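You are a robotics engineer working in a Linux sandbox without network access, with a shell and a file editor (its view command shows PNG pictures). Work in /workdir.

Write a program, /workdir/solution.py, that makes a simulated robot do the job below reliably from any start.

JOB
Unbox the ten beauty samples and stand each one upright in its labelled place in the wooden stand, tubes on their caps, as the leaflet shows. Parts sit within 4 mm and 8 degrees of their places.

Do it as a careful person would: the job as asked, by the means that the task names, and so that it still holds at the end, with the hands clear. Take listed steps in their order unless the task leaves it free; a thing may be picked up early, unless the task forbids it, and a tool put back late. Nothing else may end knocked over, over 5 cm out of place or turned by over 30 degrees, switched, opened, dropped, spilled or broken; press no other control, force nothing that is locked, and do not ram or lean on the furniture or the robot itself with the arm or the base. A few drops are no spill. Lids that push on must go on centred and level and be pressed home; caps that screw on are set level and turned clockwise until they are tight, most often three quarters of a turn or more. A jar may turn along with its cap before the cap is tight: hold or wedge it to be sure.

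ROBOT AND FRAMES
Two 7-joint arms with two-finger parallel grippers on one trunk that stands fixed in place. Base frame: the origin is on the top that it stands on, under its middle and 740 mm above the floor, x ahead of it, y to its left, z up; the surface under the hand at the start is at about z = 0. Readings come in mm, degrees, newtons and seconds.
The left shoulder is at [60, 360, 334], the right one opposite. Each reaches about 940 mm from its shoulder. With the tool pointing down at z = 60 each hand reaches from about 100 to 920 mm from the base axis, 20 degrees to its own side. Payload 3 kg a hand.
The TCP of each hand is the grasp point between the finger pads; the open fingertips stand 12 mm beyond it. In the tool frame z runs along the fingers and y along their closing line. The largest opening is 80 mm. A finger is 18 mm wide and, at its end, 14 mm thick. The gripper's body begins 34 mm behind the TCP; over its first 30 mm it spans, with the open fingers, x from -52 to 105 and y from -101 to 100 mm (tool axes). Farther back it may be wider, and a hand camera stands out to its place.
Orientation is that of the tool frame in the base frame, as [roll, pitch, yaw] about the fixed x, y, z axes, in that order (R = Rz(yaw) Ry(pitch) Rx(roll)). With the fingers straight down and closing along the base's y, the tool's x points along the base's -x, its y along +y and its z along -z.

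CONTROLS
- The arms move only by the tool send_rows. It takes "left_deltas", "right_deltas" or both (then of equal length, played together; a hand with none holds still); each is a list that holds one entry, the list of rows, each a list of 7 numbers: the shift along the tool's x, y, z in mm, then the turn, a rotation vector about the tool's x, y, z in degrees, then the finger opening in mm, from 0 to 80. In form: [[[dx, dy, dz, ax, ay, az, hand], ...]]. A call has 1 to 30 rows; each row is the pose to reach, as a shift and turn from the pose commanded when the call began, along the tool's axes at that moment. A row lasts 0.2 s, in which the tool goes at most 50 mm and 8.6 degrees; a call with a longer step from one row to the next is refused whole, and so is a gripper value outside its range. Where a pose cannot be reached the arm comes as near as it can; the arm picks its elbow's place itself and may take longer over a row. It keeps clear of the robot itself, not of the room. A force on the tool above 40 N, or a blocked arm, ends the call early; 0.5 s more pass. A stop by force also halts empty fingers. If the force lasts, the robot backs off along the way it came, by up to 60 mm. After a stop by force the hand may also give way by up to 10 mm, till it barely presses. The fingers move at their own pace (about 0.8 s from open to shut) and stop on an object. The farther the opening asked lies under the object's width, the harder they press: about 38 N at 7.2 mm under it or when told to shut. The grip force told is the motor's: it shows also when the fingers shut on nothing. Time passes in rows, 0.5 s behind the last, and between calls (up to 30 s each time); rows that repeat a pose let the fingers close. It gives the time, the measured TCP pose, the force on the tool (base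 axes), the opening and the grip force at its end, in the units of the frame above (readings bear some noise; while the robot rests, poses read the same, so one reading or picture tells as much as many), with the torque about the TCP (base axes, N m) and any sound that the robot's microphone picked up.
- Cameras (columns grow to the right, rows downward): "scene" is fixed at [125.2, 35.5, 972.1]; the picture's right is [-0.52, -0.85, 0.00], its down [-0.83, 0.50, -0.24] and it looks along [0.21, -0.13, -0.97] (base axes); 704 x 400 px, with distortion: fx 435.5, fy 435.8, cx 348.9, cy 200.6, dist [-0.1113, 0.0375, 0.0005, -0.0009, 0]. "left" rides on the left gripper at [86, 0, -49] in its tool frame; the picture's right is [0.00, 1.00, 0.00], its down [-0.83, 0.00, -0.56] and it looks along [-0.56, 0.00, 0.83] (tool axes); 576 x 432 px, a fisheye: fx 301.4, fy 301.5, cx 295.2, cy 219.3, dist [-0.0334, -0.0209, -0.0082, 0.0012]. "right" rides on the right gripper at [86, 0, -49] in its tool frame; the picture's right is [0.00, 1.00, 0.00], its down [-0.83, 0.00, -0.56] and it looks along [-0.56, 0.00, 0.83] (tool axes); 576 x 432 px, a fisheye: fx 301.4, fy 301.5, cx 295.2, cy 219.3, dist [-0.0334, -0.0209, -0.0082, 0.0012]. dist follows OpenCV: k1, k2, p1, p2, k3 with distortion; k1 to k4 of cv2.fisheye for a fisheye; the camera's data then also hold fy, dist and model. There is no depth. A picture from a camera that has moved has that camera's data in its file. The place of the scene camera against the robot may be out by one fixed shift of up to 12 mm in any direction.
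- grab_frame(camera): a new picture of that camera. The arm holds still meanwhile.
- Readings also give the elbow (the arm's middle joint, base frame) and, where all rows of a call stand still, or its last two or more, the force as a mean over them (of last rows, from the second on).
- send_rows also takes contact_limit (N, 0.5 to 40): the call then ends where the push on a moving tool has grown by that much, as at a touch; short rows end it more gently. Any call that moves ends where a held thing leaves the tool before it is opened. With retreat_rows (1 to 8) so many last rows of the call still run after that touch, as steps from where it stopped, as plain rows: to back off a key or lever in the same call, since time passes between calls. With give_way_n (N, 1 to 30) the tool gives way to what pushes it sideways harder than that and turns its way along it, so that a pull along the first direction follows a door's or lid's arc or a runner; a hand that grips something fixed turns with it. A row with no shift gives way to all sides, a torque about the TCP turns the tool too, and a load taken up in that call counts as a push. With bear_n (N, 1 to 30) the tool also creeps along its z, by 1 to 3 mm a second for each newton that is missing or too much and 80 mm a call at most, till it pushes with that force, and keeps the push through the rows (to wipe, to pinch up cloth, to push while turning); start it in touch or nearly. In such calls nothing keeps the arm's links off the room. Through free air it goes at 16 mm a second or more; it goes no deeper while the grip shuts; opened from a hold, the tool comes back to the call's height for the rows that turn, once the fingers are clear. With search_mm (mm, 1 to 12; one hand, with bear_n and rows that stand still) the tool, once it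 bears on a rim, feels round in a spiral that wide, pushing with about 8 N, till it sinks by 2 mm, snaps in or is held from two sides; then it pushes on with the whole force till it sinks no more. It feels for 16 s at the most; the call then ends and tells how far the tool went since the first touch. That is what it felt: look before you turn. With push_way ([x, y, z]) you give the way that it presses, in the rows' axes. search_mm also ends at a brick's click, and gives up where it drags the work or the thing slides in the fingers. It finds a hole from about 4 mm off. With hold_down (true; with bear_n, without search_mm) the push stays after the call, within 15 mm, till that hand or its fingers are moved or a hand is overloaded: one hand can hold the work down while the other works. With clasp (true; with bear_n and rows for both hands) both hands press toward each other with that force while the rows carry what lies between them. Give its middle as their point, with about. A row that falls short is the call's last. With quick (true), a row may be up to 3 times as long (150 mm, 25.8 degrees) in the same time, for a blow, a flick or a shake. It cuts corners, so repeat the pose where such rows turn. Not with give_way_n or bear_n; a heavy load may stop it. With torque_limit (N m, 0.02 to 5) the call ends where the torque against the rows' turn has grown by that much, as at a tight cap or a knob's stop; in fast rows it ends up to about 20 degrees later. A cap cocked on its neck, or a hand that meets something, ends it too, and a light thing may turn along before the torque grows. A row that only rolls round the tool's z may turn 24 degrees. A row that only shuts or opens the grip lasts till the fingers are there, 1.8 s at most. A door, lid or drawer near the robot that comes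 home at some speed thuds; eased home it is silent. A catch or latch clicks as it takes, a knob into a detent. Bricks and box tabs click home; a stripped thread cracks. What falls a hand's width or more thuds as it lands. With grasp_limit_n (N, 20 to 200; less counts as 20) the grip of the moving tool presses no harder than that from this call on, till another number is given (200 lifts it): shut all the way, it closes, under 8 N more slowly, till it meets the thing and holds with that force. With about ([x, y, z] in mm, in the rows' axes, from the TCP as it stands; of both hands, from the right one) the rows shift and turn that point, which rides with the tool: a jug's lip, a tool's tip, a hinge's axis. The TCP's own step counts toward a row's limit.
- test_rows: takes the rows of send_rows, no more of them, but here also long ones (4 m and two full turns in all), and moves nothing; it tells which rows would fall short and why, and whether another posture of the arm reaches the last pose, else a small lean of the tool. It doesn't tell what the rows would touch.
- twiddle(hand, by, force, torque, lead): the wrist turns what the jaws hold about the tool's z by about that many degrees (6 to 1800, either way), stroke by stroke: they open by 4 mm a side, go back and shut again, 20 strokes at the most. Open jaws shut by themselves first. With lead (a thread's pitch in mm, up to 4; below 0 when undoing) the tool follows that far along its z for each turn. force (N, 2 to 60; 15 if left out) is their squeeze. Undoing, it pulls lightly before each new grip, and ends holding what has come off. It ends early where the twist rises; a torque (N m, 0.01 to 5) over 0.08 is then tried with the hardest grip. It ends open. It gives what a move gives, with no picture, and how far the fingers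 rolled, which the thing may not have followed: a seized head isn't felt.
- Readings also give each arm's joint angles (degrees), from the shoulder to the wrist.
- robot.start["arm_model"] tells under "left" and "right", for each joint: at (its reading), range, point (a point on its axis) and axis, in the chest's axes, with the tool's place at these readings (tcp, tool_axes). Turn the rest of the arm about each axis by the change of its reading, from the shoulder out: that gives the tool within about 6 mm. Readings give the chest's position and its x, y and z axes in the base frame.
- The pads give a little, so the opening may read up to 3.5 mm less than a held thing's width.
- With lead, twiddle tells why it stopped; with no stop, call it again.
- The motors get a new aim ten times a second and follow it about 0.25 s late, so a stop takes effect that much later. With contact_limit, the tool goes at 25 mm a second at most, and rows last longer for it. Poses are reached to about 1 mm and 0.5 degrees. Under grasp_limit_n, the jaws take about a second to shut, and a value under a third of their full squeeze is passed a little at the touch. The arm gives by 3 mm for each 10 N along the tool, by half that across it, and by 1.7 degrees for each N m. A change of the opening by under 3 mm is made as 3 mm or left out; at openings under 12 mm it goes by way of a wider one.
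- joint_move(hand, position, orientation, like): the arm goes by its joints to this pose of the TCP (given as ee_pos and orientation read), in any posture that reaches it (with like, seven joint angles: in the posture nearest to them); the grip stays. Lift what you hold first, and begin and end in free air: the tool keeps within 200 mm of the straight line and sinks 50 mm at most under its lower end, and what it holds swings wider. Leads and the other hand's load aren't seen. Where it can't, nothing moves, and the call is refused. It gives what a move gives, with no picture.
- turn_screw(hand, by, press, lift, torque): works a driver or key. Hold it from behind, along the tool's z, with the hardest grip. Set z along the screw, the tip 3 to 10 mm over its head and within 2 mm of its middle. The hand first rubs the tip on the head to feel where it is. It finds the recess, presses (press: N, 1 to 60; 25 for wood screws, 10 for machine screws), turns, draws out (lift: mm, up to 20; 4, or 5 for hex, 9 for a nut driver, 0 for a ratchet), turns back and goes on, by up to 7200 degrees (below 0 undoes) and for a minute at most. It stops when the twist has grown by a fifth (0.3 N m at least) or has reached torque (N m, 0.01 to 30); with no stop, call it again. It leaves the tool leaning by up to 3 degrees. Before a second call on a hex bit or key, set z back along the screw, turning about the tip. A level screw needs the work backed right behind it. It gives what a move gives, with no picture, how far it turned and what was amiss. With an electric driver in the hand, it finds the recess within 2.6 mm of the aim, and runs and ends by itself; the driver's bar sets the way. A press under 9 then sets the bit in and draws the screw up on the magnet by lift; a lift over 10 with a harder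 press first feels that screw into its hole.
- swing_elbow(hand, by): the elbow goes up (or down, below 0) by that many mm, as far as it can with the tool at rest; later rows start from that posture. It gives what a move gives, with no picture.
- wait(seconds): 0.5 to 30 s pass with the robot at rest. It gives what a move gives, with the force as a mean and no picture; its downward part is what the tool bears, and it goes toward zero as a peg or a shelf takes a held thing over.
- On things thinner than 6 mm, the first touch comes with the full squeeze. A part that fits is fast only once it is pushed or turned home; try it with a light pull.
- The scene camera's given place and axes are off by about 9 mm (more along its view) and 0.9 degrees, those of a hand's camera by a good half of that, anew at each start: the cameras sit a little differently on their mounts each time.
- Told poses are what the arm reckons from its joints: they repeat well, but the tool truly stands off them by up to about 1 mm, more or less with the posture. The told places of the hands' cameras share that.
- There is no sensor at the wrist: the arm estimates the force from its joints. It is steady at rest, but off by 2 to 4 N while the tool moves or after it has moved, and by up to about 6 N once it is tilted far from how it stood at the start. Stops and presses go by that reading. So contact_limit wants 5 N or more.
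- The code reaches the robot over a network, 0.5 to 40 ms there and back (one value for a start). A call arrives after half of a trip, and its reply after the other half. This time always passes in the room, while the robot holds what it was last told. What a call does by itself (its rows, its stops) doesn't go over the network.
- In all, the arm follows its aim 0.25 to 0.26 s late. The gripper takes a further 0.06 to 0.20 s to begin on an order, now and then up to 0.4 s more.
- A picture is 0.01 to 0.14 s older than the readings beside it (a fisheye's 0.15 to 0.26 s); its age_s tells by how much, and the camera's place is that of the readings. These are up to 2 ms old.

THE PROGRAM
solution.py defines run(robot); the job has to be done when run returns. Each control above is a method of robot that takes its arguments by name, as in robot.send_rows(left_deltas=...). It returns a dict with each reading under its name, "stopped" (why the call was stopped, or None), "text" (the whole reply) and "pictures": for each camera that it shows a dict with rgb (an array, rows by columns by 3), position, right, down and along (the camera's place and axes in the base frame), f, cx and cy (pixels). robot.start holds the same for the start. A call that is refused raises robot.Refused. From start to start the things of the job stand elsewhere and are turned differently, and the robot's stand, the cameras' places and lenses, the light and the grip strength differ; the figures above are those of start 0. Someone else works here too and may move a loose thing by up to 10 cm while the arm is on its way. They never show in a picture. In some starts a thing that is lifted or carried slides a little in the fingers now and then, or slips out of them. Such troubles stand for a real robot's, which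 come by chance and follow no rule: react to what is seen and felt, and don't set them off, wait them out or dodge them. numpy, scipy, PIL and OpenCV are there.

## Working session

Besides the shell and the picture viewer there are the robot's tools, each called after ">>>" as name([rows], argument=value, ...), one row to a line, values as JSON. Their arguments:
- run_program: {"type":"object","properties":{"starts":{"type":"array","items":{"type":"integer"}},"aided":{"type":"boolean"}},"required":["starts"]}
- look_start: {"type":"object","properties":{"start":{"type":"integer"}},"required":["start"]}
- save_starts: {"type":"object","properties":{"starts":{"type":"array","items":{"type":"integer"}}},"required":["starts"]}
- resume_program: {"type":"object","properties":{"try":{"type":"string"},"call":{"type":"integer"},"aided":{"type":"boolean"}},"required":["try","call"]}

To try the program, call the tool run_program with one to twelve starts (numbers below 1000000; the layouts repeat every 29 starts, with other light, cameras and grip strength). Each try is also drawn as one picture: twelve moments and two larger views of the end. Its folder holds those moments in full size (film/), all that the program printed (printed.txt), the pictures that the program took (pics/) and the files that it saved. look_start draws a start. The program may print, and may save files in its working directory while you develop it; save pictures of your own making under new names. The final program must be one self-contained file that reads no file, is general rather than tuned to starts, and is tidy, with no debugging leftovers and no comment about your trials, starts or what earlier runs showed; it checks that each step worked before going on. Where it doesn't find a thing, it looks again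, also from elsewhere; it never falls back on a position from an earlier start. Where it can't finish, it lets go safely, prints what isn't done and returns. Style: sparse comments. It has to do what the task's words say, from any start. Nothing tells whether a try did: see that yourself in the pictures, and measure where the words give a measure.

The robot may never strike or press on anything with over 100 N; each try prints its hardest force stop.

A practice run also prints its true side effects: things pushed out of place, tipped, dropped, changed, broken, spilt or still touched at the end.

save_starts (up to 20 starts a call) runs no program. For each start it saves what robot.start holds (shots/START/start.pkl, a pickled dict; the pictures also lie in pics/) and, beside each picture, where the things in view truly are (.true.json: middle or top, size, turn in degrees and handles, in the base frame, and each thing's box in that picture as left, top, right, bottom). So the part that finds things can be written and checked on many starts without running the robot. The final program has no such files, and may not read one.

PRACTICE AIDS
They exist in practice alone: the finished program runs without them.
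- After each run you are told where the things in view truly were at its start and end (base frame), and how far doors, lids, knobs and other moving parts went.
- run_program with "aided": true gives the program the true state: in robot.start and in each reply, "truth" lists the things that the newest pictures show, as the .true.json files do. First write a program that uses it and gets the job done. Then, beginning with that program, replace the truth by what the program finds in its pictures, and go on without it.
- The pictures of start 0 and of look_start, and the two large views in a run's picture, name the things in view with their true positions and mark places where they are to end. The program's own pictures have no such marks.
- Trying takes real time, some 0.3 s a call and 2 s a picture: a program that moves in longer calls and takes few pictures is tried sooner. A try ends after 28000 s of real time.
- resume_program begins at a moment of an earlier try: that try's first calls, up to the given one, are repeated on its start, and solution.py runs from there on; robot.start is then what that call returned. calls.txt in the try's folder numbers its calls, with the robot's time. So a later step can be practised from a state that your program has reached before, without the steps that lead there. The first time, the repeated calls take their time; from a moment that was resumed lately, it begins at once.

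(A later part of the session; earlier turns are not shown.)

```bash
cd /workdir; cat src/e_plan.py
```

```text
# ---------------------------------------------------------------- planning

# way: the turn of the hand about the sample's axis; pitch: its lean about the fingers' closing line.
Grasp = namedtuple('Grasp', 'way pitch height back aside', defaults=(0, 0))
Reach = namedtuple('Reach', 'arm grasp top other_posture')
Put = namedtuple('Put', 'reach at drop')
Meeting = namedtuple('Meeting', 'giver_posture taker_posture grasp')
SAFE_HEIGHT = TOPMOST + 30
TAKE_PLAY, RELEASE_PLAY = 4.5, 2.0
STANDOFF = 70


def hold_of(grasp):
    """The tool's pose in the sample's frame."""
    return pose(grasp.height * UP, rot(Z, grasp.way) @ rot(Y, grasp.pitch) @ DOWN) @ pose((grasp.aside, 0, -grasp.back))


def grasp_of(hold):
    way = np.degrees(np.arctan2(-hold[X, Y], hold[Y, Y]))
    lean = rot(Z, -way) @ hold[:3, :3] @ DOWN
    aside, _, ahead = (hold[:3, 3] * (1, 1, 0)) @ hold[:3, :3]
    return Grasp(way, np.degrees(np.arctan2(lean[X, Z], lean[Z, Z])), hold[Z, 3], -ahead, aside)


def turned(grasp, turn):
    return grasp._replace(way=(grasp.way + turn) % 360)


def sector(arm, grasp):
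    return arm, round(grasp.way / 45) % 8, abs(grasp.pitch) > 50


def backed(tool, distance):
    return tool @ pose(-distance * UP)


def width_at_pads(sample, hold):
    points = carry(inverse(hold), sample.skin)
    between = (abs(points[:, X]) < 10) & (points[:, Z] > -9) & (points[:, Z] < FINGERTIP + 1)
    return np.ptp(points[between, Y]) if between.any() else 0.0


def fits_fingers(sample, hold, opening):
    width = width_at_pads(sample, hold)
    return opening > 0.4 and width > 0 and abs(opening + 1.3 - width) < 4.5


@cache
def opening_for(sample, grasp, play):
    """The opening that lets the fingers slide on and off."""
    along = sample.skin[:, Z] - grasp.height
    passed = ((along > -15) | (abs(grasp.pitch) > 130)) & ((along < 15) | (abs(grasp.pitch) < 50))
    width = 2 * abs(sample.skin[passed] @ hold_of(grasp)[:3, Y]).max()
    return float(np.clip(width + 2 * play, 14, 80))


def crowding(gap):
    return np.inf if gap < 1 else max(0.0, 8 - gap) ** 2 / 3 + 10 / gap ** 2


def by_cost(options, *stages):
    """Yields (cost, option), cheapest first; the stages' costs are worked out only as needed."""
    heap = [(cost, 0, index, option) for index, (cost, option) in enumerate(options)]
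    heapq.heapify(heap)
    while heap:
        cost, stage, index, option = heapq.heappop(heap)
        if stage == len(stages):
            yield cost, option
        elif (extra := stages[stage](*option)) < np.inf:
            heapq.heappush(heap, (cost + extra, stage + 1, index, option))


class Planner:
    """Knows what stands where, and finds grasps and ways that touch nothing."""

    def __init__(self, robot):
        self.robot = robot
        self.arms = [Arm(robot, name) for name in ('right', 'left')]
        self.samples = make_samples()
        self.stand = Thing('stand', STAND, marks=[rim(sample.hole) for sample in self.samples])
        self.box, self.leaflet, self.wall = Thing('box', BOX, 180), Thing('leaflet', LEAFLET), Thing('wall', WALL)
        self.unexplored, self.free_spots = [], []
        self.room = ROOM + placed(pose(robot.start['pictures']['scene']['position']), [block(*[(-50, 50)] * 3)])
        self.random = np.random.default_rng(0)
        self.parked = {arm: self.parking(arm) for arm in self.arms}

    def other(self, arm):
        return self.arms[arm is self.arms[0]]

    def holding(self, sample):
        return next((arm for arm in self.arms if arm.held is sample), None)

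    def supports(self):
        return self.room + self.unexplored + self.stand.solids() + self.box.solids()

    def neighbours(self, but=None):
        skipped = [but] + [arm.held for arm in self.arms]
        return [solid for thing in [self.leaflet, self.wall] + self.samples if thing not in skipped for solid in thing.solids()]

    def obstacles(self, but=None):
        return self.supports() + self.neighbours(but)

    def parking(self, arm):
        """Postures in which the arm keeps out of the other's way."""
        postures = [np.array([-bearing, *rest], float)
                    for rest in ((-20, 0, 135, 0, 65, -45), (-46, 0, 120, 0, 68, -45)) for bearing in (55, 30, 0)]
        gaps = [min(clearance(*arm.balls(joints, 80), self.room), clearance(arm.links(joints)[8:], LINK_RADII[8:], self.room))
                for joints in postures]
        return [joints for joints, gap in zip(postures, gaps) if gap > max(gaps) - 10]

    def gap_between(self, arm, joints, other_joints, load=None, hands=True):
        other = self.other(arm)
        links, other_links = arm.links(joints), other.links(other_joints)
        gap = (gaps_to_links(links, other_links) - LINK_RADII).min()
        if gap > 300:
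            return gap
        points, radii = arm.balls(joints, arm.asked, load)
        other_hand = hand_solids(other.tool_at(other_joints), other.asked)
        gap = min(gap, gaps_to_links(points[::3], other_links).min(), clearance(links, LINK_RADII, other_hand, 80))
        if hands and other.held:
            other_hand += placed(other.tool_at(other_joints) @ inverse(other.hold), other.held.hulls)
        return min(gap, clearance(points[::2], radii[::2], other_hand, 80)) if hands else gap

    def gap_of_links(self, arm, joints, obstacles, load=None):
        links = arm.links(joints)
        return min(clearance(links[8:], LINK_RADII[8:], obstacles),
                   (gaps_to_links(links[-4:], links[:11]) - LINK_RADII[-4:]).min(),
                   gaps_to_links(arm.balls(joints, 80, load)[0][::3], links[:12]).min())

    def gap_all_round(self, arm, joints, obstacles):
        points, radii = arm.balls(joints, arm.asked, arm.load())
        return min(clearance(points[::2], radii[::2], obstacles), self.gap_of_links(arm, joints, obstacles, arm.load()),
                   self.gap_between(arm, joints, self.other(arm).joints, arm.load()))

    def route(self, arm, goal, direct=True):
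        """Postures that lead to the goal by straight, free lines in joint space."""
        obstacles = self.obstacles()
        start = arm.joints
        gaps = [self.gap_all_round(arm, end, obstacles) for end in (start, goal)]
        needed = min(22, min(gaps) - 3)
        if gaps[1] < 2:
            raise Setback(f'no room for the {arm.name} arm')

        def free(first, second):
            count = int(abs(second - first)[:6].max() / 4 + abs(second - first)[6] / 12) + 3
            return all(self.gap_all_round(arm, joints, obstacles) >= needed
                       for joints in self.random.permutation(np.linspace(first, second, count)))

        if direct and free(start, goal):
            return [goal]
        for spread in np.linspace(8, 50, 120):
            via = start + self.random.uniform(0.2, 0.8) * (goal - start) + self.random.normal(0, spread, 7)
            if arm.margin(via).min() > 10 and free(start, via) and free(via, goal):
                return [via, goal]
        raise Setback(f'no free way for the {arm.name} arm')

    def column(self, arm, tool, lowest, obstacles):
        """(cost, top posture, other arm's posture) for the way straight up from a pose, till all is cleared."""
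        for extra, rise in ((0, max(SAFE_HEIGHT - lowest, STANDOFF + 10)), (4, STANDOFF + 25)):
            if found := arm.follow([raised(tool, share * rise) for share in (0, 0.33, 0.66, 1)]):
                break
        else:
            return np.inf, None, None
        strain, postures = found
        best = -np.inf, None
        for aside in self.parked[self.other(arm)]:
            gap = min(self.gap_between(arm, joints, aside) for joints in postures[::3])
            if gap > best[0] + 8:
                best = gap, aside
            if gap >= 60:
                break
        gap = min(best[0], *(self.gap_of_links(arm, joints, obstacles) for joints in postures[::3]))
        return extra + strain + crowding(gap / 3.5), postures[-1], best[1]

    def reaches(self, sample, at, play):
        """Cost functions for holding the sample at a pose: room for the hand, and the arm's posture."""
        supports, neighbours = self.supports(), self.neighbours(sample)
        lowest = carry(at, sample.corners)[:, Z].min()

        @cache
        def room(grasp, drop=0):
            balls = hand_balls(raised(at @ hold_of(grasp), drop), opening_for(sample, grasp, play))
            return crowding(min(clearance(*balls, neighbours, 8), 3 * (clearance(*balls, supports, 4) - 0.7)))

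        @cache
        def posture(arm, grasp):
            tool = at @ hold_of(grasp)
            cost, top, aside = self.column(arm, tool, lowest, supports + neighbours)
            blind = hidden(carry(raised(tool, 35), [CAMERA_PLACE])[0], raised(at, 30)[None, :3, 3], neighbours).any()
            return cost + 4 * blind + 10 * sample.failures[sector(arm, grasp)], top, aside

        return room, posture

    def turns(self, sample):
        """(cost, turn): a sample may stand turned where its shape allows, though label to the front is best."""
        return [(5.0 * (turn != 0), turn) for turn in range(0, 360, max(sample.symmetry, 30))]

    def placings(self, sample, options):
        """Of options (cost, arm, grasp), yields (cost, put) for those that can stand the sample in its place."""
        seat = self.stand.pose @ sample.seat
        room, posture = self.reaches(sample, seat, RELEASE_PLAY)
        options = [(cost + drop / 4, (arm, grasp, drop)) for cost, arm, grasp in options
                   for drop in ((0,) if sample.thin else (0, 4, 8, 11))]
        seen = set()
        for cost, (arm, grasp, drop) in by_cost(options, lambda arm, grasp, drop: room(grasp, drop),
                                                lambda arm, grasp, drop: posture(arm, grasp)[0]):
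            if (arm, grasp) not in seen:
                seen.add((arm, grasp))
                yield cost, Put(Reach(arm, grasp, *posture(arm, grasp)[1:]), seat, drop)

    def top_grasps(self, sample, arms):
        return [(abs(pitch) / 8 + (height - sample.heights[0]) / 4, arm, Grasp(way, pitch, height))
                for arm in arms for way in sample.ways for height in sample.heights
                for pitch in ((0, -10, 10) if sample.thin else (0, -12, 12, -24, 24, -36, 36))]

    def takings(self, sample, options):
        """Of options (cost, arm, grasp), yields (cost, reach) for those that can take the sample where it is."""
        room, posture = self.reaches(sample, sample.pose, TAKE_PLAY)
        options = [(cost, (arm, grasp)) for cost, arm, grasp in options]
        seen = set()
        for cost, (arm, grasp) in by_cost(options, lambda arm, grasp: room(grasp), lambda arm, grasp: posture(arm, grasp)[0]):
            if (arm, grasp[:3]) not in seen:
                seen.add((arm, grasp[:3]))
                yield cost, Reach(arm, grasp, *posture(arm, grasp)[1:])

    def plan_direct(self, sample):
        """The reach for a standing sample with which the same hand can put it in its place."""
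        best, choice = np.inf, None
        for count, (cost, put) in enumerate(self.placings(sample, self.top_grasps(sample, self.arms))):
            if cost + 1 > best or (count > 40 and choice):
                break
            options = [(extra, put.reach.arm, turned(put.reach.grasp, -turn)) for extra, turn in self.turns(sample)]
            extra, take = next(self.takings(sample, options), (np.inf, None))
            if cost + extra < best:
                best, choice = cost + extra, take
        return choice

    def foot_grasps(self, sample):
        """Grasps from above that leave the sample's top end free for the other hand."""
        options = []
        for way in range(0, 360, 10 if sample.symmetry == 10 else 90):
            for pitch in (*range(-180, -59, 10), *range(90, 171, 10)):
                lean = 180 - tilt_of(sample.pose @ hold_of(Grasp(way, pitch, 0)))
                cost = lean / 10 + min(abs(abs(pitch) - 90), 180 - abs(pitch)) / 8 + 6 * (pitch > 0)
                options += [(cost + back / 4 + abs(height - sample.foot_hold) / 4, arm, Grasp(way, pitch, height, back))
                            for arm in self.arms for height in (11, 15, 26, 34) for back in (0, 2, 4, 6, 8, 10)
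                            if lean < 45 and height < np.clip(0.4 * sample.length, 12, sample.hulls[0].corners[:, Z].max())]
        return options

    def meeting(self, sample, giver, given, taken):
        """(cost, meeting) for passing the sample from one hand to the other in the air."""
        taker, obstacles = self.other(giver), self.obstacles(sample)
        holds = {giver: hold_of(given), taker: hold_of(taken)}
        options = []
        for x, y, slope, bearing, roll in grid((340, 420, 500), (-70, 0, 70), range(0, 81, 20), range(-50, 51, 25), (-35, 0, 35)):
            turn = rot(Z, taker.side * 90 + bearing) @ rot(Y, 90 - slope) @ rot(Z, roll - given.way)
            at = pose((x, y, 300), turn)
            cost = sum(((180 - tilt_of(at @ hold)) / 70) ** 2 for hold in holds.values())
            options.append((cost + abs(x - 420) / 160 + abs(y) / 140 + abs(bearing) / 100 + abs(roll) / 100, (at, {})))

        def posture_of(arm):
            def stage(at, postures):
                tool = at @ holds[arm]
                found = arm.follow([tool, backed(tool, STANDOFF)])
                postures[arm] = found and found[1]
                return found[0] if found else np.inf
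            return stage

        def room(at, postures):
            gaps = [self.gap_between(giver, postures[giver][0], postures[taker][0], hands=False)]
            for arm in (giver, taker):
                for joints in postures[arm]:
                    gaps += [clearance(*arm.balls(joints, 80), obstacles), self.gap_of_links(arm, joints, obstacles)]
            return crowding(min(gaps) / 5)

        for cost, (at, postures) in by_cost(options, posture_of(giver), posture_of(taker), room):
            return cost, Meeting(postures[giver][0], postures[taker][1], taken)
        return np.inf, None

    def plan_handover(self, sample, givings):
        """(reach, meeting): the best of the givings (cost, reach) after which the other hand can finish."""
        options = []
        for arm in self.arms:
            takes = [(cost, take) for cost, take in givings if take.arm is not arm][:10]
            puts = itertools.islice(self.placings(sample, self.top_grasps(sample, [arm])), 40 * bool(takes))
            for (put_cost, put), (take_cost, take), (extra, turn) in itertools.product(puts, takes, self.turns(sample)):
                options.append((put_cost + take_cost + extra, (take, turned(put.reach.grasp, -turn))))

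        def hands(take, taken):
            giving = hand_solids(hold_of(take.grasp), opening_for(sample, take.grasp, TAKE_PLAY))
            return crowding(clearance(*hand_balls(hold_of(taken), opening_for(sample, taken, TAKE_PLAY)), giving, 12) / 1.5)

        best, choice = np.inf, (None, None)
        for count, (cost, (take, taken)) in enumerate(by_cost(options, hands)):
            if cost + 5 > best or count > (3 if best < np.inf else 15):
                break
            extra, meeting = self.meeting(sample, take.arm, take.grasp, taken)
            if cost + extra < best:
                best, choice = cost + extra, (take, meeting)
        return choice

    def plan_take(self, sample):
        """A reach that leads on to the sample's place, or else any that frees the sample."""
        if tilt_of(sample.pose) < 40:
            options = self.top_grasps(sample, self.arms)
            reach = self.plan_direct(sample)
        else:
            options = self.foot_grasps(sample)
            reach = self.plan_handover(sample, list(itertools.islice(self.takings(sample, options), 24)))[0]
        reach = reach or next(self.takings(sample, options), (0, None))[1]
        if reach is None:
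            raise Setback(f'no way to take the {sample.name}')
        return reach

    def plan_put(self, arm):
        grasp = grasp_of(arm.hold)
        options = [(cost, arm, turned(grasp, turn)) for cost, turn in self.turns(arm.held)]
        for _, put in self.placings(arm.held, options):
            return put._replace(at=put.at @ spun(Z, put.reach.grasp.way - grasp.way))

    def plan_meeting(self, arm):
        return self.plan_handover(arm.held, [(0, Reach(arm, grasp_of(arm.hold), None, None))])[1]

    def plan_rest(self, arm):
        """A way to set the held sample down on a free part of the table."""
        sample, grasp, obstacles = arm.held, grasp_of(arm.hold), self.obstacles(arm.held)[1:]
        spots = [spot for spot in self.free_spots if clearance(np.array([spot + 20 * UP]), 0, obstacles, 80) > 70]
        spots = sorted(spots, key=lambda spot: size(spot - self.stand.pose[:3, 3]))[:40]
        options = []
        for rest, (_, turn) in itertools.product(sample.rests, self.turns(sample)):
            rest = pose(sample.middle(rest) * (-1, -1, 0)) @ rest @ spun(Z, turn)
            cost = (180 - tilt_of(rest @ arm.hold)) / 10 + tilt_of(rest) / 30
            options += [(cost + rank / 10, (pose(spot, rot(Z, angle)) @ rest, []))
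                        for rank, spot in enumerate(spots) for angle in range(0, 360, 45) if cost < 12]

        def reach(at, found):
            room, posture = self.reaches(sample, at, TAKE_PLAY)
            if room(grasp) == np.inf:
                return np.inf
            cost, *postures = posture(arm, grasp)
            found.append(Reach(arm, grasp, *postures))
            return cost / 10 if cost < 25 else np.inf

        for _, (at, found) in by_cost(options, reach):
            return Put(found[0], at, 0)
        raise Setback(f'no place to set the {sample.name} down')

    def lookouts(self, points, distance, bearings, dip, arms, other_stays=False):
        """Yields the best few (arm, its posture, the other's) for seeing the points from one of the (cost, bearing)."""
        obstacles, target = self.obstacles(), np.mean(points, 0)
        options = []
        for arm, (cost, bearing), steeper, farther in itertools.product(arms, bearings, (0, -15, 15), (0, 60, 120)):
            turn = rot(Z, bearing) @ rot(Y, dip + steeper - CAMERA_DIP) @ DOWN
            sight = rot(Z, bearing) @ rot(Y, dip + steeper) @ (distance + farther, 0, 0)
            cost += abs(steeper) / 10 + farther / 15 + 5 * bool(arm.held)
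            options.append((cost, (arm, pose(target - sight - turn @ CAMERA_PLACE, turn), [])))

        def blocked(arm, tool, _):
            blockers = self.neighbours() + self.other(arm).solids() * other_stays
            return 10 * hidden(carry(tool, [CAMERA_PLACE])[0], points, blockers).mean()

        def posture(arm, tool, found):
            best = arm.follow([tool])
            if not best:
                return np.inf
            joints, other = best[1][0], self.other(arm)
            gap = min(clearance(*arm.balls(joints, 80, arm.load()), obstacles), self.gap_of_links(arm, joints, obstacles))
            asides = [other.joints] + self.parked[other] * (not other_stays)
            asides = [aside for aside in asides if self.gap_between(arm, joints, aside) > 50]
            found += [joints] + asides[:1]
            return best[0] if gap > 30 and asides else np.inf

        for _, (arm, _, postures) in itertools.islice(by_cost(options, blocked, posture), 5):
            yield arm, *postures

    def side_lookouts(self, holder):
        """Lookouts of the other hand across the plane in which the held sample can slide and swing."""
        sample = holder.held
        closing = np.degrees(np.arctan2(holder.tool[Y, Y], holder.tool[X, Y]))
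        bearings = [(abs(abs(swerve) - 30) / 10, closing + side + swerve) for side in (0, 180) for swerve in range(-60, 61, 15)]
        return self.lookouts(carry(sample.pose, sample.skin[::20]), 260, bearings, 35, [self.other(holder)], True)
```

```bash
cd /workdir; cat src/f_moves.py src/g_watch.py
```

```text
# ---------------------------------------------------------------- getting about

def hops(arm, start, goal):
    """Splits a line in joint space so that the tool keeps near a straight line in each piece."""
    places = np.array([arm.tool_at(joints)[:3, 3] for joints in np.linspace(start, goal, 9)])
    stray = size(places - np.linspace(places[0], places[-1], 9)).max()
    if stray < 120 and places[:, Z].min() > min(places[0, Z], places[-1, Z]) - 30:
        return [goal]
    return hops(arm, start, (start + goal) / 2) + hops(arm, (start + goal) / 2, goal)


class Mover(Planner):
    def check_grip(self, arm):
        if sample := arm.held:
            sample.pose = arm.tool @ inverse(arm.hold)
            if arm.opening < 0.4:
                arm.held = None
                sample.forget()
                raise Surprise(f'the {sample.name} left the fingers')

    def travel(self, arm, goal):
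        for attempt in range(4):
            if abs(arm.joints - goal).max() < 4 and size(arm.tool[:3, 3] - arm.tool_at(goal)[:3, 3]) < 4:
                return
            path = [arm.joints] + self.route(arm, goal, direct=attempt == 0)
            arrived = all(arm.swing(joints) for pair in zip(path, path[1:]) for joints in hops(arm, *pair))
            self.check_grip(arm)
            if arrived:
                return
        raise Setback(f'the {arm.name} arm did not get there')

    def arrange(self, arm, goal, other_goal):
        """Brings the other arm to its posture and then this one, by way of parking where they cross."""
        other = self.other(arm)
        crossing = int(self.gap_between(other, other_goal, arm.joints, other.load()) < 40)
        for parked_first in ([], [arm], [other, arm])[crossing:]:
            try:
                for each in parked_first:
                    self.travel(each, self.parked[each][0])
                self.travel(other, other_goal)
                return self.travel(arm, goal)
            except Setback as setback:
                failure = setback
        raise failure

    def go(self, arm, goal, **how):
        reached = arm.glide(goal, **how)
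        self.check_grip(arm)
        if not reached:
            raise Setback(f'the {arm.name} hand stopped short')

    def rise(self, arm):
        """Lifts the hand and its load straight up, gently at first, as far toward a safe height as it goes."""
        lowest = arm.balls(arm.joints, arm.opening, arm.load())[0][:, Z].min()
        for rise in np.arange(SAFE_HEIGHT - lowest, 5, -20):
            goal = raised(arm.aim, rise)
            if len(arm.postures(goal)):
                clear = raised(arm.aim, min(rise, 25))
                arm.rows(arm.line(arm.aim, clear, 7) + arm.line(clear, goal, 30))
                break
        self.check_grip(arm)


# ---------------------------------------------------------------- finding and following the things

# How far a pose may be off: along x, y, z in mm, and round them in degrees.
SETTLED, SHIFTED, TUMBLED = (2, 2, 0.7, 1, 1, 2.5), (8, 8, 0.7, 1, 1, 12), (6, 6, 5, 8, 8, 12)
SEATED = (1.5, 1.5, 1, 2, 2, 4)
HOLDER_SETTLED, HOLDER_SOUGHT = (1.5, 1.5, 0.7, 0.1, 0.1, 0.4), (12, 12, 5, 0.5, 0.5, 4)
HELD, OFFERED, SLID = (1.5, 0.5, 2.5, 1, 2, 1.5), (2, 1, 2, 1, 2.5, 1), (5, 0.7, 6, 1, 8, 1.5)
TOURS = [((380, -330), (380, 330), (380, -80), (380, 100)),
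         ((260, -480), (260, 480), (230, -200), (230, 200), (430, -210), (430, 210))]
CELL = 5
TABLE = np.stack(np.meshgrid(np.arange(40.0, 700, CELL), np.arange(-750.0, 751, CELL), 0, indexing='ij'), -1)[:, :, 0]


def levelled(frame):
    return pose(frame[:3, 3] * (1, 1, 0), rot(Z, np.degrees(np.arctan2(frame[Y, X], frame[X, X]))))


def believed(match, edges=0.6):
    return match.seen >= 15 and match.edges > edges and match.edges + match.colour > 1


def belied(match):
    return match.seen >= 50 and match.edges < 0.5 and match.colour < 0.25


def merit(match):
    return (match.edges + 0.5 * match.colour * (1 - match.spill)) * match.seen / (match.seen + 10)


def edge_on(view, sample):
    """Whether a sachet shows too little of itself to be measured."""
    return sample.thin and abs(unit(sample.middle(sample.pose) - view.camera[:3, 3]) @ sample.pose[:3, X]) < 0.25


def apart(thing, first, second):
    return size(carry(first, thing.corners) - carry(second, thing.corners)).max()


def evidence(views, colour, points, blockers):
    """0 to 1: how well the pictures show that colour at the points."""
    total, count = 0, 0.5
    for view in views:
        pixels = view.project(carry(inverse(view.camera), points))
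        seen = view.shows(pixels)
        seen[seen] = ~hidden(view.camera[:3, 3], points[seen], view.blockers + blockers)
        share = view.share(colour) * (1 - view.share('wood') * (colour != 'wood'))
        total, count = total + seen * share[view.index(pixels)], count + seen
    return np.float32(total / count)


def footprint(corners):
    """A filter for maps of the table that answers to a patch of this shape."""
    half = int(abs(corners[:, :2]).max() / CELL) + 4
    inner = np.zeros((2 * half + 1,) * 2, np.float32)
    cv2.fillConvexPoly(inner, cv2.convexHull(np.int32(corners[:, 1::-1] / CELL + half + 0.5)), 1)
    around = cv2.dilate(inner, np.ones((7, 7))) - inner
    return inner / inner.sum() - 0.8 * around / around.sum()


class Watcher(Mover):
    surveyed = False

    def snap(self, arm, opening=None):
        arm.set_fingers(arm.asked if arm.held or opening is None else opening)
        self.check_grip(arm)
        picture = self.robot.grab_frame(camera=arm.name)['pictures'][arm.name]
        return View(arm, picture, arm.solids()[-2:] + self.other(arm).solids())

    def look(self, target, distance, bearing, dip=65, arms=None):
        bearings = [(abs(swerve) / 10, bearing + swerve) for swerve in range(-90, 91, 15)]
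        for arm, *postures in self.lookouts(np.array([target], float), distance, bearings, dip, arms or self.arms):
            with suppress(Setback):
                self.arrange(arm, *postures)
                return self.snap(arm, 80)
        raise Setback('no place to look from')

    def side_views(self, holder):
        """The other hand's picture of the held sample, if it can take one, tied to this hand by way of the stand."""
        views, aside = [], self.other(holder).joints
        for arm, joints, _ in self.side_lookouts(holder):
            with suppress(Setback):
                self.travel(arm, joints)
                views.append(self.snap(arm, 80))
                break
        self.travel(self.other(holder), aside)
        self.check_grip(holder)
        for view in views:
            match = self.fit(self.stand, [view], self.stand.pose, (2, 2, 2, 0.2, 0.2, 0.3))
            if match.seen > 150 and believed(match, 0.7):
                view.tool = self.stand.pose @ inverse(match.pose) @ view.tool
        return views

    def overview(self, tour):
        return [self.look((x, y, 0), 380, 0, 70, [self.arms[int(y > 0)]]) for x, y in tour]

    def around(self, place, distance):
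        return [self.look(place, distance, bearing) for bearing in (35, -35)]

    def scenery(self, but):
        return [solid for thing in [self.stand, self.box] + self.samples if thing is not but for solid in thing.solids()]

    def fit(self, thing, views, guess, spread, pivot=None, rounds=4):
        """Moves the guess along and round the pivot's axes till it matches the pictures."""
        pivot = pose(thing.middle(guess)) if pivot is None else pivot
        rest, scenery = inverse(pivot) @ guess, self.scenery(thing)

        def sighting(view):
            toward = inverse(view.camera) @ pivot
            return Sighting(view, thing, lambda steps: toward @ from_step(steps) @ rest, view.blockers + scenery)

        fit = Fit([sighting(view) for view in views], spread)
        match = fit.fine(fit.rough(np.zeros(6), rounds=rounds)[1] if rounds else np.zeros(6))
        return match._replace(pose=pivot @ from_step(match.steps) @ rest)

    def table_top(self):
        """A grid of points on the table, the foam and the stand."""
        points = TABLE.copy()
        for frame, hull in self.stand.solids() + self.box.solids()[:1]:
            over = (abs(carry(inverse(frame), TABLE) - hull.middle) < hull.half)[..., :2].all(-1)
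            points[over, Z] = hull.corners[:, Z].max()
        return points

    def candidates(self, thing, views, count):
        """Resting poses at which the pictures show the thing's colours."""
        top, blockers = self.table_top(), self.scenery(thing) + self.leaflet.solids()
        colour = next((hull.colour for hull in thing.hulls if hull.colour not in ('white', 'gold')), 'bright')
        corners = np.vstack([hull.corners for hull in thing.hulls if colour in (hull.colour, 'bright')])
        options = []
        for rest in thing.rests:
            shown = evidence(views, colour, top + carry(rest, corners).mean(0) * UP, blockers)
            turn = thing.symmetry if tilt_of(rest) % 180 < 1 else 360
            for angle in np.arange(0, turn, 10) - turn // 20 * 10:
                turned = spun(Z, angle) @ pose(thing.middle(rest) * (-1, -1, 0)) @ rest
                score = cv2.filter2D(shown, -1, footprint(carry(turned, corners)))
                peaks = (score == cv2.dilate(score, np.ones((9, 9)))) & (score > max(0.5 * score.max(), 0.02))
                options += zip(score[peaks], pose(top[peaks]) @ turned)
        found = []
        for _, at in sorted(options, key=lambda option: -option[0]):
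            if all(apart(thing, at, other) > thing.girth / 10 for other in found):
                found.append(at)
            if len(found) == count:
                break
        return found

    def search(self, thing, views, spread):
        return [self.fit(thing, views, guess, spread, rounds=5) for guess in self.candidates(thing, views, 6)]

    def calibrate(self, arm, views):
        """Finds how the camera really sits on the hand, from pictures of the stand."""
        def sighting(view):
            return Sighting(view, self.stand, lambda steps: inverse(view.camera @ from_step(steps[..., :6]))
                            @ levelled(self.stand.pose) @ from_step(steps[..., 6:]), view.blockers + self.scenery(self.stand))

        fit = Fit([sighting(view) for view in views if view.arm is arm], (4, 4, 6, 0.6, 0.6, 0.6, 5, 5, 0.7, 0.05, 0.05, 1))
        match = fit.fine(fit.rough(np.zeros(12), rounds=6)[1], (5, 4, 3, 2.5, 2))
        if match.edges < 0.8:
            raise Setback(f'the pictures of the {arm.name} camera do not agree')
        arm.mount = arm.mount @ from_step(match.steps[:6])
        self.stand.pose = levelled(self.stand.pose) @ from_step(match.steps[6:])

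    def find_leaflet(self, views):
        """Its plane is the one on which the print of all pictures falls together."""
        sheet = grid([0], range(-450, 451, 4), range(8, 130, 4))
        middle = (self.stand.pose[:3, 3] + self.box.pose[:3, 3]) / 2
        prints = [np.tanh(8 * (cv2.GaussianBlur(view.light, (0, 0), 1.5) - cv2.GaussianBlur(view.light, (0, 0), 5)))
                  for view in views]

        def plane(x, turn):
            return pose((x, middle[Y], 0), rot(Z, turn) @ rot(Y, LEAFLET_LEAN))

        def agreement(option):
            pixels = [view.project(carry(inverse(view.camera) @ plane(*option), sheet)) for view in views]
            shades = np.array([image[view.index(at)] * view.shows(at) for image, view, at in zip(prints, views, pixels)])
            return (shades.sum(0) ** 2 - (shades ** 2).sum(0)).sum()

        best = max(grid(middle[X] + np.arange(120, 330, 4), range(-12, 13, 3)), key=agreement)
        self.leaflet.pose = plane(*max(best + grid(range(-3, 4), range(-2, 3)), key=agreement))
        self.wall.pose = pose((self.leaflet.pose[X, 3] + 200, 0, 0))

    def survey(self, tour):
        """Finds the stand, the box, the leaflet and the samples, and calibrates the cameras on the way."""
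        resting = [sample for sample in self.samples if not self.holding(sample)]
        for thing in [self.stand, self.box] + resting:
            thing.forget()
        self.unexplored = UNEXPLORED + (FAR_SIDE if self.leaflet.pose is None else [])
        views = self.overview(tour)
        for holder in (self.stand, self.box):
            match = max(self.search(holder, views, HOLDER_SOUGHT), key=merit, default=None)
            if match is None or match.colour < 0.35:
                raise Surprise(f'the {holder.name} is not in sight')
            holder.pose = levelled(match.pose)
        for arm in self.arms[::-1]:
            views += [self.look(self.stand.middle(self.stand.pose), 250, -arm.side * bearing, arms=[arm]) for bearing in (0, 60, 30)]
            self.calibrate(arm, views)
        views += self.around(self.box.middle(self.box.pose), 290)
        match = self.fit(self.box, views, self.box.pose, (6, 6, 0.7, 0.1, 0.1, 1))
        if not believed(match, 0.5):
            raise Surprise('the pictures of the box do not agree')
        self.box.pose = match.pose
        if self.leaflet.pose is None:
            self.find_leaflet(views)
        self.unexplored = []
        for sample in resting:
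            sample.pose = self.stand.pose @ sample.seat if sample.done else self.box.pose @ sample.packed
        for sample in resting:
            match = self.fit(sample, views, sample.pose, SETTLED)
            sample.pose = match.pose if believed(match, 0.65) else None
        for sample in resting:
            if sample.pose is None:
                sample.done = False
                sample.last_pose = self.identify(sample, views)[0].pose
        bare = cv2.erode(cv2.blur(evidence(views, 'white', TABLE, self.scenery(None)), (5, 5)), np.ones((15, 15)))
        self.free_spots = TABLE[::8, ::8][bare[::8, ::8] > 0.4]

    def identify(self, sample, views):
        """Matches of a sample, best first: where it was, in its place, in its pocket or else anywhere in view."""
        guesses = [(self.box.pose @ sample.packed, SETTLED)] + [(sample.last_pose, TUMBLED)] * (sample.last_pose is not None)
        guesses += [(self.stand.pose @ sample.seat @ spun(Z, turn), (*SEATED[:5], 15)) for turn in range(0, sample.symmetry, 45)]
        matches = [self.fit(sample, views, *guess) for guess in guesses]
        if not believed(max(matches, key=merit), 0.8):
            matches += self.search(sample, views, TUMBLED)
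        return sorted(matches, key=merit, reverse=True)

    def clues(self, sample, place):
        """Yields places at which to look closely for a sample: the given one, then any that wider looks suggest."""
        yield place
        for tour in TOURS:
            views = self.overview(tour)
            for view in views:
                self.review(view)
            tried = []
            for match in self.identify(sample, views):
                place = sample.middle(match.pose)
                if believed(match, 0.45) and len(tried) < 3 and all(size(place - other) > 40 for other in tried):
                    tried.append(place)
                    sample.last_pose = match.pose
                    yield place

    def find(self, sample):
        before = self.box.pose @ sample.packed if sample.last_pose is None else sample.last_pose
        for place in self.clues(sample, np.minimum(sample.middle(before), (np.inf, np.inf, 70))):
            for _ in range(2):
                views = self.around(place, 250)
                for view in views:
                    self.review(view)
                match = self.identify(sample, views)[0]
                if size(sample.middle(match.pose) - place) < 50 and believed(match, 0.7):
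                    sample.pose = max(sample.twins(match.pose), key=lambda twin: np.sum(twin[:3, :3] * before[:3, :3]))
                    sample.done = self.seated(sample)
                    return
                if size(sample.middle(match.pose) - place) < 50 or not believed(match, 0.5):
                    break
                place, sample.last_pose = sample.middle(match.pose), match.pose
        raise Setback(f'the {sample.name} is nowhere to be seen')

    def seated(self, sample):
        off = inverse(self.stand.pose @ sample.seat) @ sample.pose
        at_rim = carry(off, [HOLE_DEPTH * UP])[0] - HOLE_DEPTH * UP
        return size(at_rim[:2]) < 4 and abs(at_rim[Z]) < 4 and tilt_of(off) < 8

    def review(self, view):
        """Makes sure that nothing in the picture has been moved."""
        for holder in (self.stand, self.box):
            match = self.fit(holder, [view], holder.pose, HOLDER_SETTLED, rounds=0)
            if match.seen > 150 and match.edges < 0.56:
                self.surveyed = False
                raise Surprise(f'the {holder.name} has been moved')
        for sample in self.samples:
            if sample.pose is not None and not sample.done and not self.holding(sample):
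                if belied(self.fit(sample, [view], sample.pose, SETTLED, rounds=0)):
                    sample.forget()
                    raise Surprise(f'the {sample.name} has been moved')

    def sight(self, arm, sample):
        """Measures the sample just under the hand."""
        view, before = self.snap(arm), sample.pose
        self.review(view)
        if edge_on(view, sample):
            return
        match = self.fit(sample, [view], before, SETTLED)
        if not believed(match, 0.75):
            match = max(match, self.fit(sample, [view], before, SHIFTED, rounds=6), key=merit)
        sample.pose = match.pose
        if not believed(match) or apart(sample, match.pose, before) > 7:
            sample.forget()
            raise Surprise(f'the {sample.name} has been moved')

    def measure_hold(self, arm, view, closely=False):
        """Measures how the sample sits in the fingers, in doubt from two sides; tells how far it has slid."""
        sample, own = arm.held, view.arm is arm
        before, spread = sample.pose, HELD if own else OFFERED
        if edge_on(view, sample) and not closely:
            return 0
        match = self.fit(sample, [view], before, spread, arm.tool)
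        doubt = closely or not believed(match, 0.75) or abs(match.steps / spread).max() > 2.5
        if doubt and (more := self.side_views(arm) if own else [self.snap(arm)]):
            guesses = [arm.tool @ pose(slide * UP, rot(Y, swing)) @ inverse(arm.hold)
                       for slide in (0, 10) for swing in (0, -15, 15, -30, 30, -50, 50, -75, 75)]
            matches = [self.fit(sample, [view] + more, guess, SLID, arm.tool) for guess in guesses]
            gripped = [each for each in matches if fits_fingers(sample, inverse(each.pose) @ arm.tool, arm.opening)]
            best = max(gripped or matches, key=lambda each: merit(each) - min(apart(sample, each.pose, before) / 200, 0.05))
            match = self.fit(sample, [view] + more * own, best.pose, spread, arm.tool)
        elif edge_on(view, sample):
            return 0
        if believed(match, 0.55):
            sample.pose, arm.hold = match.pose, inverse(match.pose) @ arm.tool
        return apart(sample, sample.pose, before)

    def measure_stand(self, view):
        match = self.fit(self.stand, [view], levelled(self.stand.pose), HOLDER_SETTLED)
        if believed(match, 0.7):
            for sample in self.samples:
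                if sample.done:
                    sample.pose = match.pose @ inverse(self.stand.pose) @ sample.pose
            self.stand.pose = match.pose

    def inspect(self, sample, views):
        """Checks that a sample stands in its place; if in doubt, it has to be looked for."""
        match = self.fit(sample, views, sample.pose, SEATED)
        expected, sample.pose = sample.pose, match.pose
        sample.done = believed(match, 0.65) and self.seated(sample) and not all(edge_on(view, sample) for view in views)
        sample.pose = expected
        if not sample.done:
            sample.forget()
```

```bash
cd /workdir; cat src/h_job.py; cat dev/build.sh dev/spy.py dev/ed.py
```

```text
# ---------------------------------------------------------------- the job

HOVER = 26
NUDGES = [(0, 0), (0, 0), (2, 0), (-2, 0), (0, 2), (0, -2)]


class Job(Watcher):
    @contextmanager
    def trying(self, sample, reach):
        """Brings the arms to a reach, and counts it against that reach if the work there fails."""
        try:
            self.arrange(reach.arm, reach.top, reach.other_posture)
            yield reach.arm
        except Setback:
            sample.failures[sector(reach.arm, reach.grasp)] += 1
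            raise

    def close_on(self, arm, sample, grasp):
        """Slides the open fingers over the sample and grips it."""
        hold, opening = hold_of(grasp), arm.asked
        self.go(arm, arm.trimmed(sample.pose @ hold), pace=5, contact_limit=8)
        arm.set_fingers(0)
        if not fits_fingers(sample, hold, arm.opening):
            arm.set_fingers(opening)
            raise Setback(f'the fingers missed the {sample.name}')
        arm.held, arm.hold = sample, hold

    def take(self, sample):
        reach = self.plan_take(sample)
        hold = hold_of(reach.grasp)
        with self.trying(sample, reach) as arm:
            self.review(self.snap(arm, opening_for(sample, reach.grasp, TAKE_PLAY)))
            self.go(arm, raised(sample.pose @ hold, STANDOFF))
            self.sight(arm, sample)
            try:
                self.go(arm, raised(sample.pose @ hold, 40))
                self.close_on(arm, sample, reach.grasp)
            except Setback:
                sample.forget()
                raise
            self.rise(arm)
            self.measure_hold(arm, self.snap(arm))

    def hand_over(self, giver, meeting):
        sample, taker = giver.held, self.other(giver)
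        self.arrange(taker, meeting.taker_posture, meeting.giver_posture)
        if self.measure_hold(giver, self.snap(taker, opening_for(sample, meeting.grasp, TAKE_PLAY))) > 8:
            raise Surprise(f'the {sample.name} has slid in the fingers')
        start = taker.aim
        try:
            self.go(taker, backed(sample.pose @ hold_of(meeting.grasp), 45))
            self.close_on(taker, sample, meeting.grasp)
        except Setback:
            sample.failures[sector(taker, meeting.grasp)] += 1
            taker.glide(start, pace=15)
            self.check_grip(giver)
            raise
        giver.held = None
        giver.set_fingers(opening_for(sample, grasp_of(giver.hold), TAKE_PLAY))
        giver.glide(backed(giver.aim, STANDOFF), pace=15)
        self.check_grip(taker)

    def lower(self, arm, goal):
        """Lowers the held sample slowly till it touches; tells how far above the goal it stays."""
        depth, goal = arm.tool[Z, 3] - goal[Z, 3], arm.trimmed(goal)
        steps = [*np.arange(1.5, min(depth, 10), 1.5), *np.arange(12, depth - 1, 3), depth, depth]
        arm.rows([raised(goal, depth - step) for step in steps], contact_limit=6)
        self.check_grip(arm)
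        return arm.tool[Z, 3] - goal[Z, 3]

    def release(self, arm, at, play):
        sample, arm.held = arm.held, None
        sample.pose = at
        arm.set_fingers(opening_for(sample, grasp_of(arm.hold), play))
        self.rise(arm)

    def align(self, arm, closely=False):
        view = self.snap(arm)
        self.review(view)
        self.measure_stand(view)
        if self.measure_hold(arm, view, closely) > 7:
            raise Surprise(f'the {arm.held.name} has slid in the fingers')

    def put(self, sample, put):
        seat = inverse(self.stand.pose) @ put.at
        with self.trying(sample, put.reach) as arm:
            self.align(arm)
            for nudge in NUDGES:
                self.go(arm, raised(self.stand.pose @ seat @ arm.hold, HOLE_DEPTH + HOVER))
                self.align(arm, sample.thin or sample.tried)
                sample.tried = True
                goal = self.stand.pose @ seat @ arm.hold
                goal = pose(np.r_[nudge[0] * unit(goal[:2, X]) + nudge[1] * unit(goal[:2, Y]), 0]) @ goal
                self.go(arm, raised(goal, HOLE_DEPTH + 4), pace=5, contact_limit=8)
                if self.lower(arm, raised(goal, put.drop - 0.5)) < max(2.5, 7 - put.drop):
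                    break
            else:
                sample.failures['put'] += 1
                raise Setback(f'the {sample.name} did not go in')
            self.release(arm, self.stand.pose @ seat, RELEASE_PLAY)
        view = self.snap(arm)
        self.measure_stand(view)
        self.inspect(sample, [view])

    def set_down(self, arm):
        sample, put = arm.held, self.plan_rest(arm)
        self.arrange(arm, put.reach.top, put.reach.other_posture)
        self.measure_hold(arm, self.snap(arm))
        self.go(arm, raised(put.at @ arm.hold, HOVER))
        self.lower(arm, raised(put.at @ arm.hold, -4))
        self.release(arm, put.at, TAKE_PLAY)
        sample.forget()

    def advance(self, sample):
        """Takes the next step that the state of things calls for."""
        arm = self.holding(sample)
        missing = [each for each in self.samples if each.pose is None and each.failures['find'] < 2]
        if not self.surveyed:
            self.surveys += 1
            self.survey(TOURS[self.surveys % 3 == 0])
            self.surveyed = True
        elif missing:
            try:
                self.find(missing[0])
            except Setback:
                missing[0].failures['find'] += 1
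                raise
        elif sample.pose is None:
            return
        elif arm is None:
            self.take(sample)
        elif not sample.thin and sample.failures.pop('put', 0):
            self.set_down(arm)
        elif put := self.plan_put(arm):
            self.put(sample, put)
        elif meeting := self.plan_meeting(arm):
            self.hand_over(arm, meeting)
        else:
            self.set_down(arm)

    def attempt(self, step, *arguments):
        try:
            step(*arguments)
        except (Setback, Surprise) as trouble:
            print(trouble)
            for arm in self.arms:
                with suppress(Surprise):
                    self.rise(arm)

    def bring(self, sample):
        for _ in range(16):
            if not sample.done:
                self.attempt(self.advance, sample)
        for _ in range(3):
            if arm := self.holding(sample):
                self.attempt(self.set_down, arm)

    def check_all(self):
        views = [self.look(self.stand.middle(self.stand.pose), 280, bearing, 55) for bearing in (-40, 0, 40)]
        self.measure_stand(views[1])
        for sample in self.samples:
            if sample.done:
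                self.inspect(sample, views)

    def run(self):
        self.surveys = 0
        for arm in self.arms:
            arm.glide(raised(arm.aim, max(0, 360 - arm.aim[Z, 3])))
        for _ in range(3):
            for sample in self.samples:
                self.bring(sample)
            if self.surveyed:
                self.attempt(self.check_all)
            if all(sample.done for sample in self.samples):
                break
        right, left = self.arms
        self.attempt(self.arrange, right, self.parked[right][0], self.parked[left][0])
        left_over = [sample.name for sample in self.samples if not sample.done]
        print(f'Not in their places: {", ".join(left_over)}.' if left_over else 'All ten samples stand in their places.')


def run(robot):
    Job(robot).run()
cd /workdir; cat src/*.py > final.py; cat final.py ${1:-dev/spy.py} > solution.py; python3 -c "import solution"


import pickle as _pk, traceback as _tb, time as _tm, sys as _sys
_KEYS=dict(zip([s.name for s in make_samples()],['large','small','shampoo','mask','hand cream','polish','vial','lipstick','balm','serum']),stand='sample stand',box='july')
def _who(k=2,n=9):
    f=_sys._getframe(k); out=[]
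    while f and len(out)<n:
        if f.f_code.co_name not in('<genexpr>','<listcomp>','run','call','<module>','__enter__','attempt','advance','bring','rows','glide','_fit','_run'): out.append(f.f_code.co_name)
        if f.f_code.co_name=='run': break
        f=f.f_back
    return '<'.join(out)
class _Spy:
    def __init__(s,r):
        s.r=r; s.start=r.start; s.Refused=r.Refused; s.log=[]; s.calls=[]; s.last=r.start; s.txt=open('trace.txt','w'); s.n=0; s.job=None; s.truth={}; s.refused=0; s.forces=0
    def note(s,t): s.txt.write(t+'\n'); s.txt.flush()
    def __getattr__(s,name):
        def call(**kw):
            s.n+=1; who=_who(1)
            try: r=getattr(s.r,name)(**kw)
            except s.Refused as e:
                s.n-=1; s.refused+=1; s.note(f"  REFUSED {who} {kw.get('hand')} {np.round(kw.get('like',0))} {str(e)[:150]}"); raise
            st={k:v for k,v in r.items() if k not in('pictures','truth','text')}
            if name=='grab_frame':
                J=s.job; a=[a for a in J.arms if a.name==kw['camera']][0]
                r2={k:v for k,v in r.items() if k!='text'}; r2['state']={k:v for k,v in s.last.items() if k not in('pictures','truth','text')}; r2['call']=s.n
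                r2['extra']=dict(hold=a.hold,held=a.held and a.held.name,holds={b.name:(b.held and b.held.name,b.hold) for b in J.arms},stand=J.stand.pose,box=J.box.pose,leaflet=J.leaflet.pose,wall=J.wall.pose,poses={x.name:x.pose for x in J.samples},last={x.name:x.last_pose for x in J.samples},done={x.name:x.done for x in J.samples},mounts=[b.mount for b in J.arms])
                s.truth={t['name']:t for t in r.get('truth',[])}
                s.log.append((who.replace('snap<',''),kw['camera'],r2)); s.note(f'{s.n} PIC {len(s.log)-1} {kw["camera"][0]} {who}')
            elif name!='test_rows':
                s.last=r; h=kw.get('hand') or ('left' if 'left_deltas' in kw else 'right')
                odd={k:v for k,v in st.items() if k not in s.start and 'mean' not in k and 'allow' not in k and 'stopped' not in k}
                stop=str(r['stopped'] or '').replace('the force on the tool changed by as much as was asked','CONTACT')
                line=f"{s.n} t{r['t']} {name[:4]} {h[0]} {who} p{np.round(r[h+'_ee_pos'],1)} q{np.round(r[h+'_joint angles']).astype(int)} F{r[h+'_force']} op{r[h+'_opening']} {stop} {odd or ''}"
                s.note(line); s.calls.append((s.n,name,kw,st))
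                if (r['stopped'] or odd) and not ('lower' in who and 'CONTACT' in stop and 'heard' not in odd): print(s.n,who,stop[:90],str(odd or '')[:90])
            return r
        return call
_S=None
_fit0=Watcher.fit
def _fit(self,thing,views,guess,spread,pivot=None,rounds=4):
    m=_fit0(self,thing,views,guess,spread,pivot,rounds); who=_who(2,3)
    if 'review' in who and (m.seen<50 or m.edges>0.68): return m
    t=[t for n,t in _S.truth.items() if _KEYS[thing.name] in n and 'leaflet' not in n]
    e=f" err{thing.middle(m.pose)-t[0]['centre']} tilt{tilt_of(m.pose):.0f}/{t[0]['tilt']}" if t else ''
    _S.note(f"    fit {who} {thing.name} v{len(views)} e{m.edges:.2f} c{m.colour:.2f} s{m.spill:.2f} n{m.seen} {m.steps} at{thing.middle(m.pose)}{e}")
    return m
Watcher.fit=_fit
def _wrap(name):
    f=getattr(Job,name)
    def call(self,*a):
        t=_tm.time(); r=f(self,*a)
        def d(x):
            if isinstance(x,Reach): return f"{x.arm.name[0]}{np.array(x.grasp)}"
            if isinstance(x,Put): return f"{d(x.reach)} drop {x.drop}"
            if isinstance(x,Meeting): return str(np.array(x.grasp))
            return str(getattr(x,'name',x if x is None or isinstance(x,float) else ''))[:14]
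        _S.note(f"  == {name} {d(a[0])} -> {d(r)} {_tm.time()-t:.1f}s"); return r
    setattr(Job,name,call)
for _n in ('plan_take','plan_put','plan_meeting','plan_rest','lower'): _wrap(_n)
_print=print
def print(*a):
    _print(f'[{_S.n}]',*a); _S.note('!!! '+' '.join(map(str,a)))
def run(robot):
    global _S
    np.set_printoptions(precision=1,suppress=True,linewidth=200)
    _S=s=_Spy(robot); t0=_tm.time()
    try: s.job=Job(s); s.job.run()
    except Exception: _tb.print_exc(limit=-5)
    finally:
        _pk.dump(s.log,open('log.pkl','wb')); _pk.dump((robot.start,s.calls),open('calls.pkl','wb')); print('real',round(_tm.time()-t0),'cpu',round(_tm.process_time()),'pics',len(s.log),'t',s.last['t'],'refused',s.refused)
def sub(f,a,b):
    f='/workdir/src/'+f+'.py'; s=open(f).read(); assert s.count(a)==1,(f,a,s.count(a)); open(f,'w').write(s.replace(a,b))
def cut(f,a,b,new):
    f='/workdir/src/'+f+'.py'; s=open(f).read(); assert s.count(a)==1,(f,a,s.count(a)); i=s.index(a); j=s.index(b,i+1) if b else len(s); open(f,'w').write(s[:i]+new+s[j:])
```

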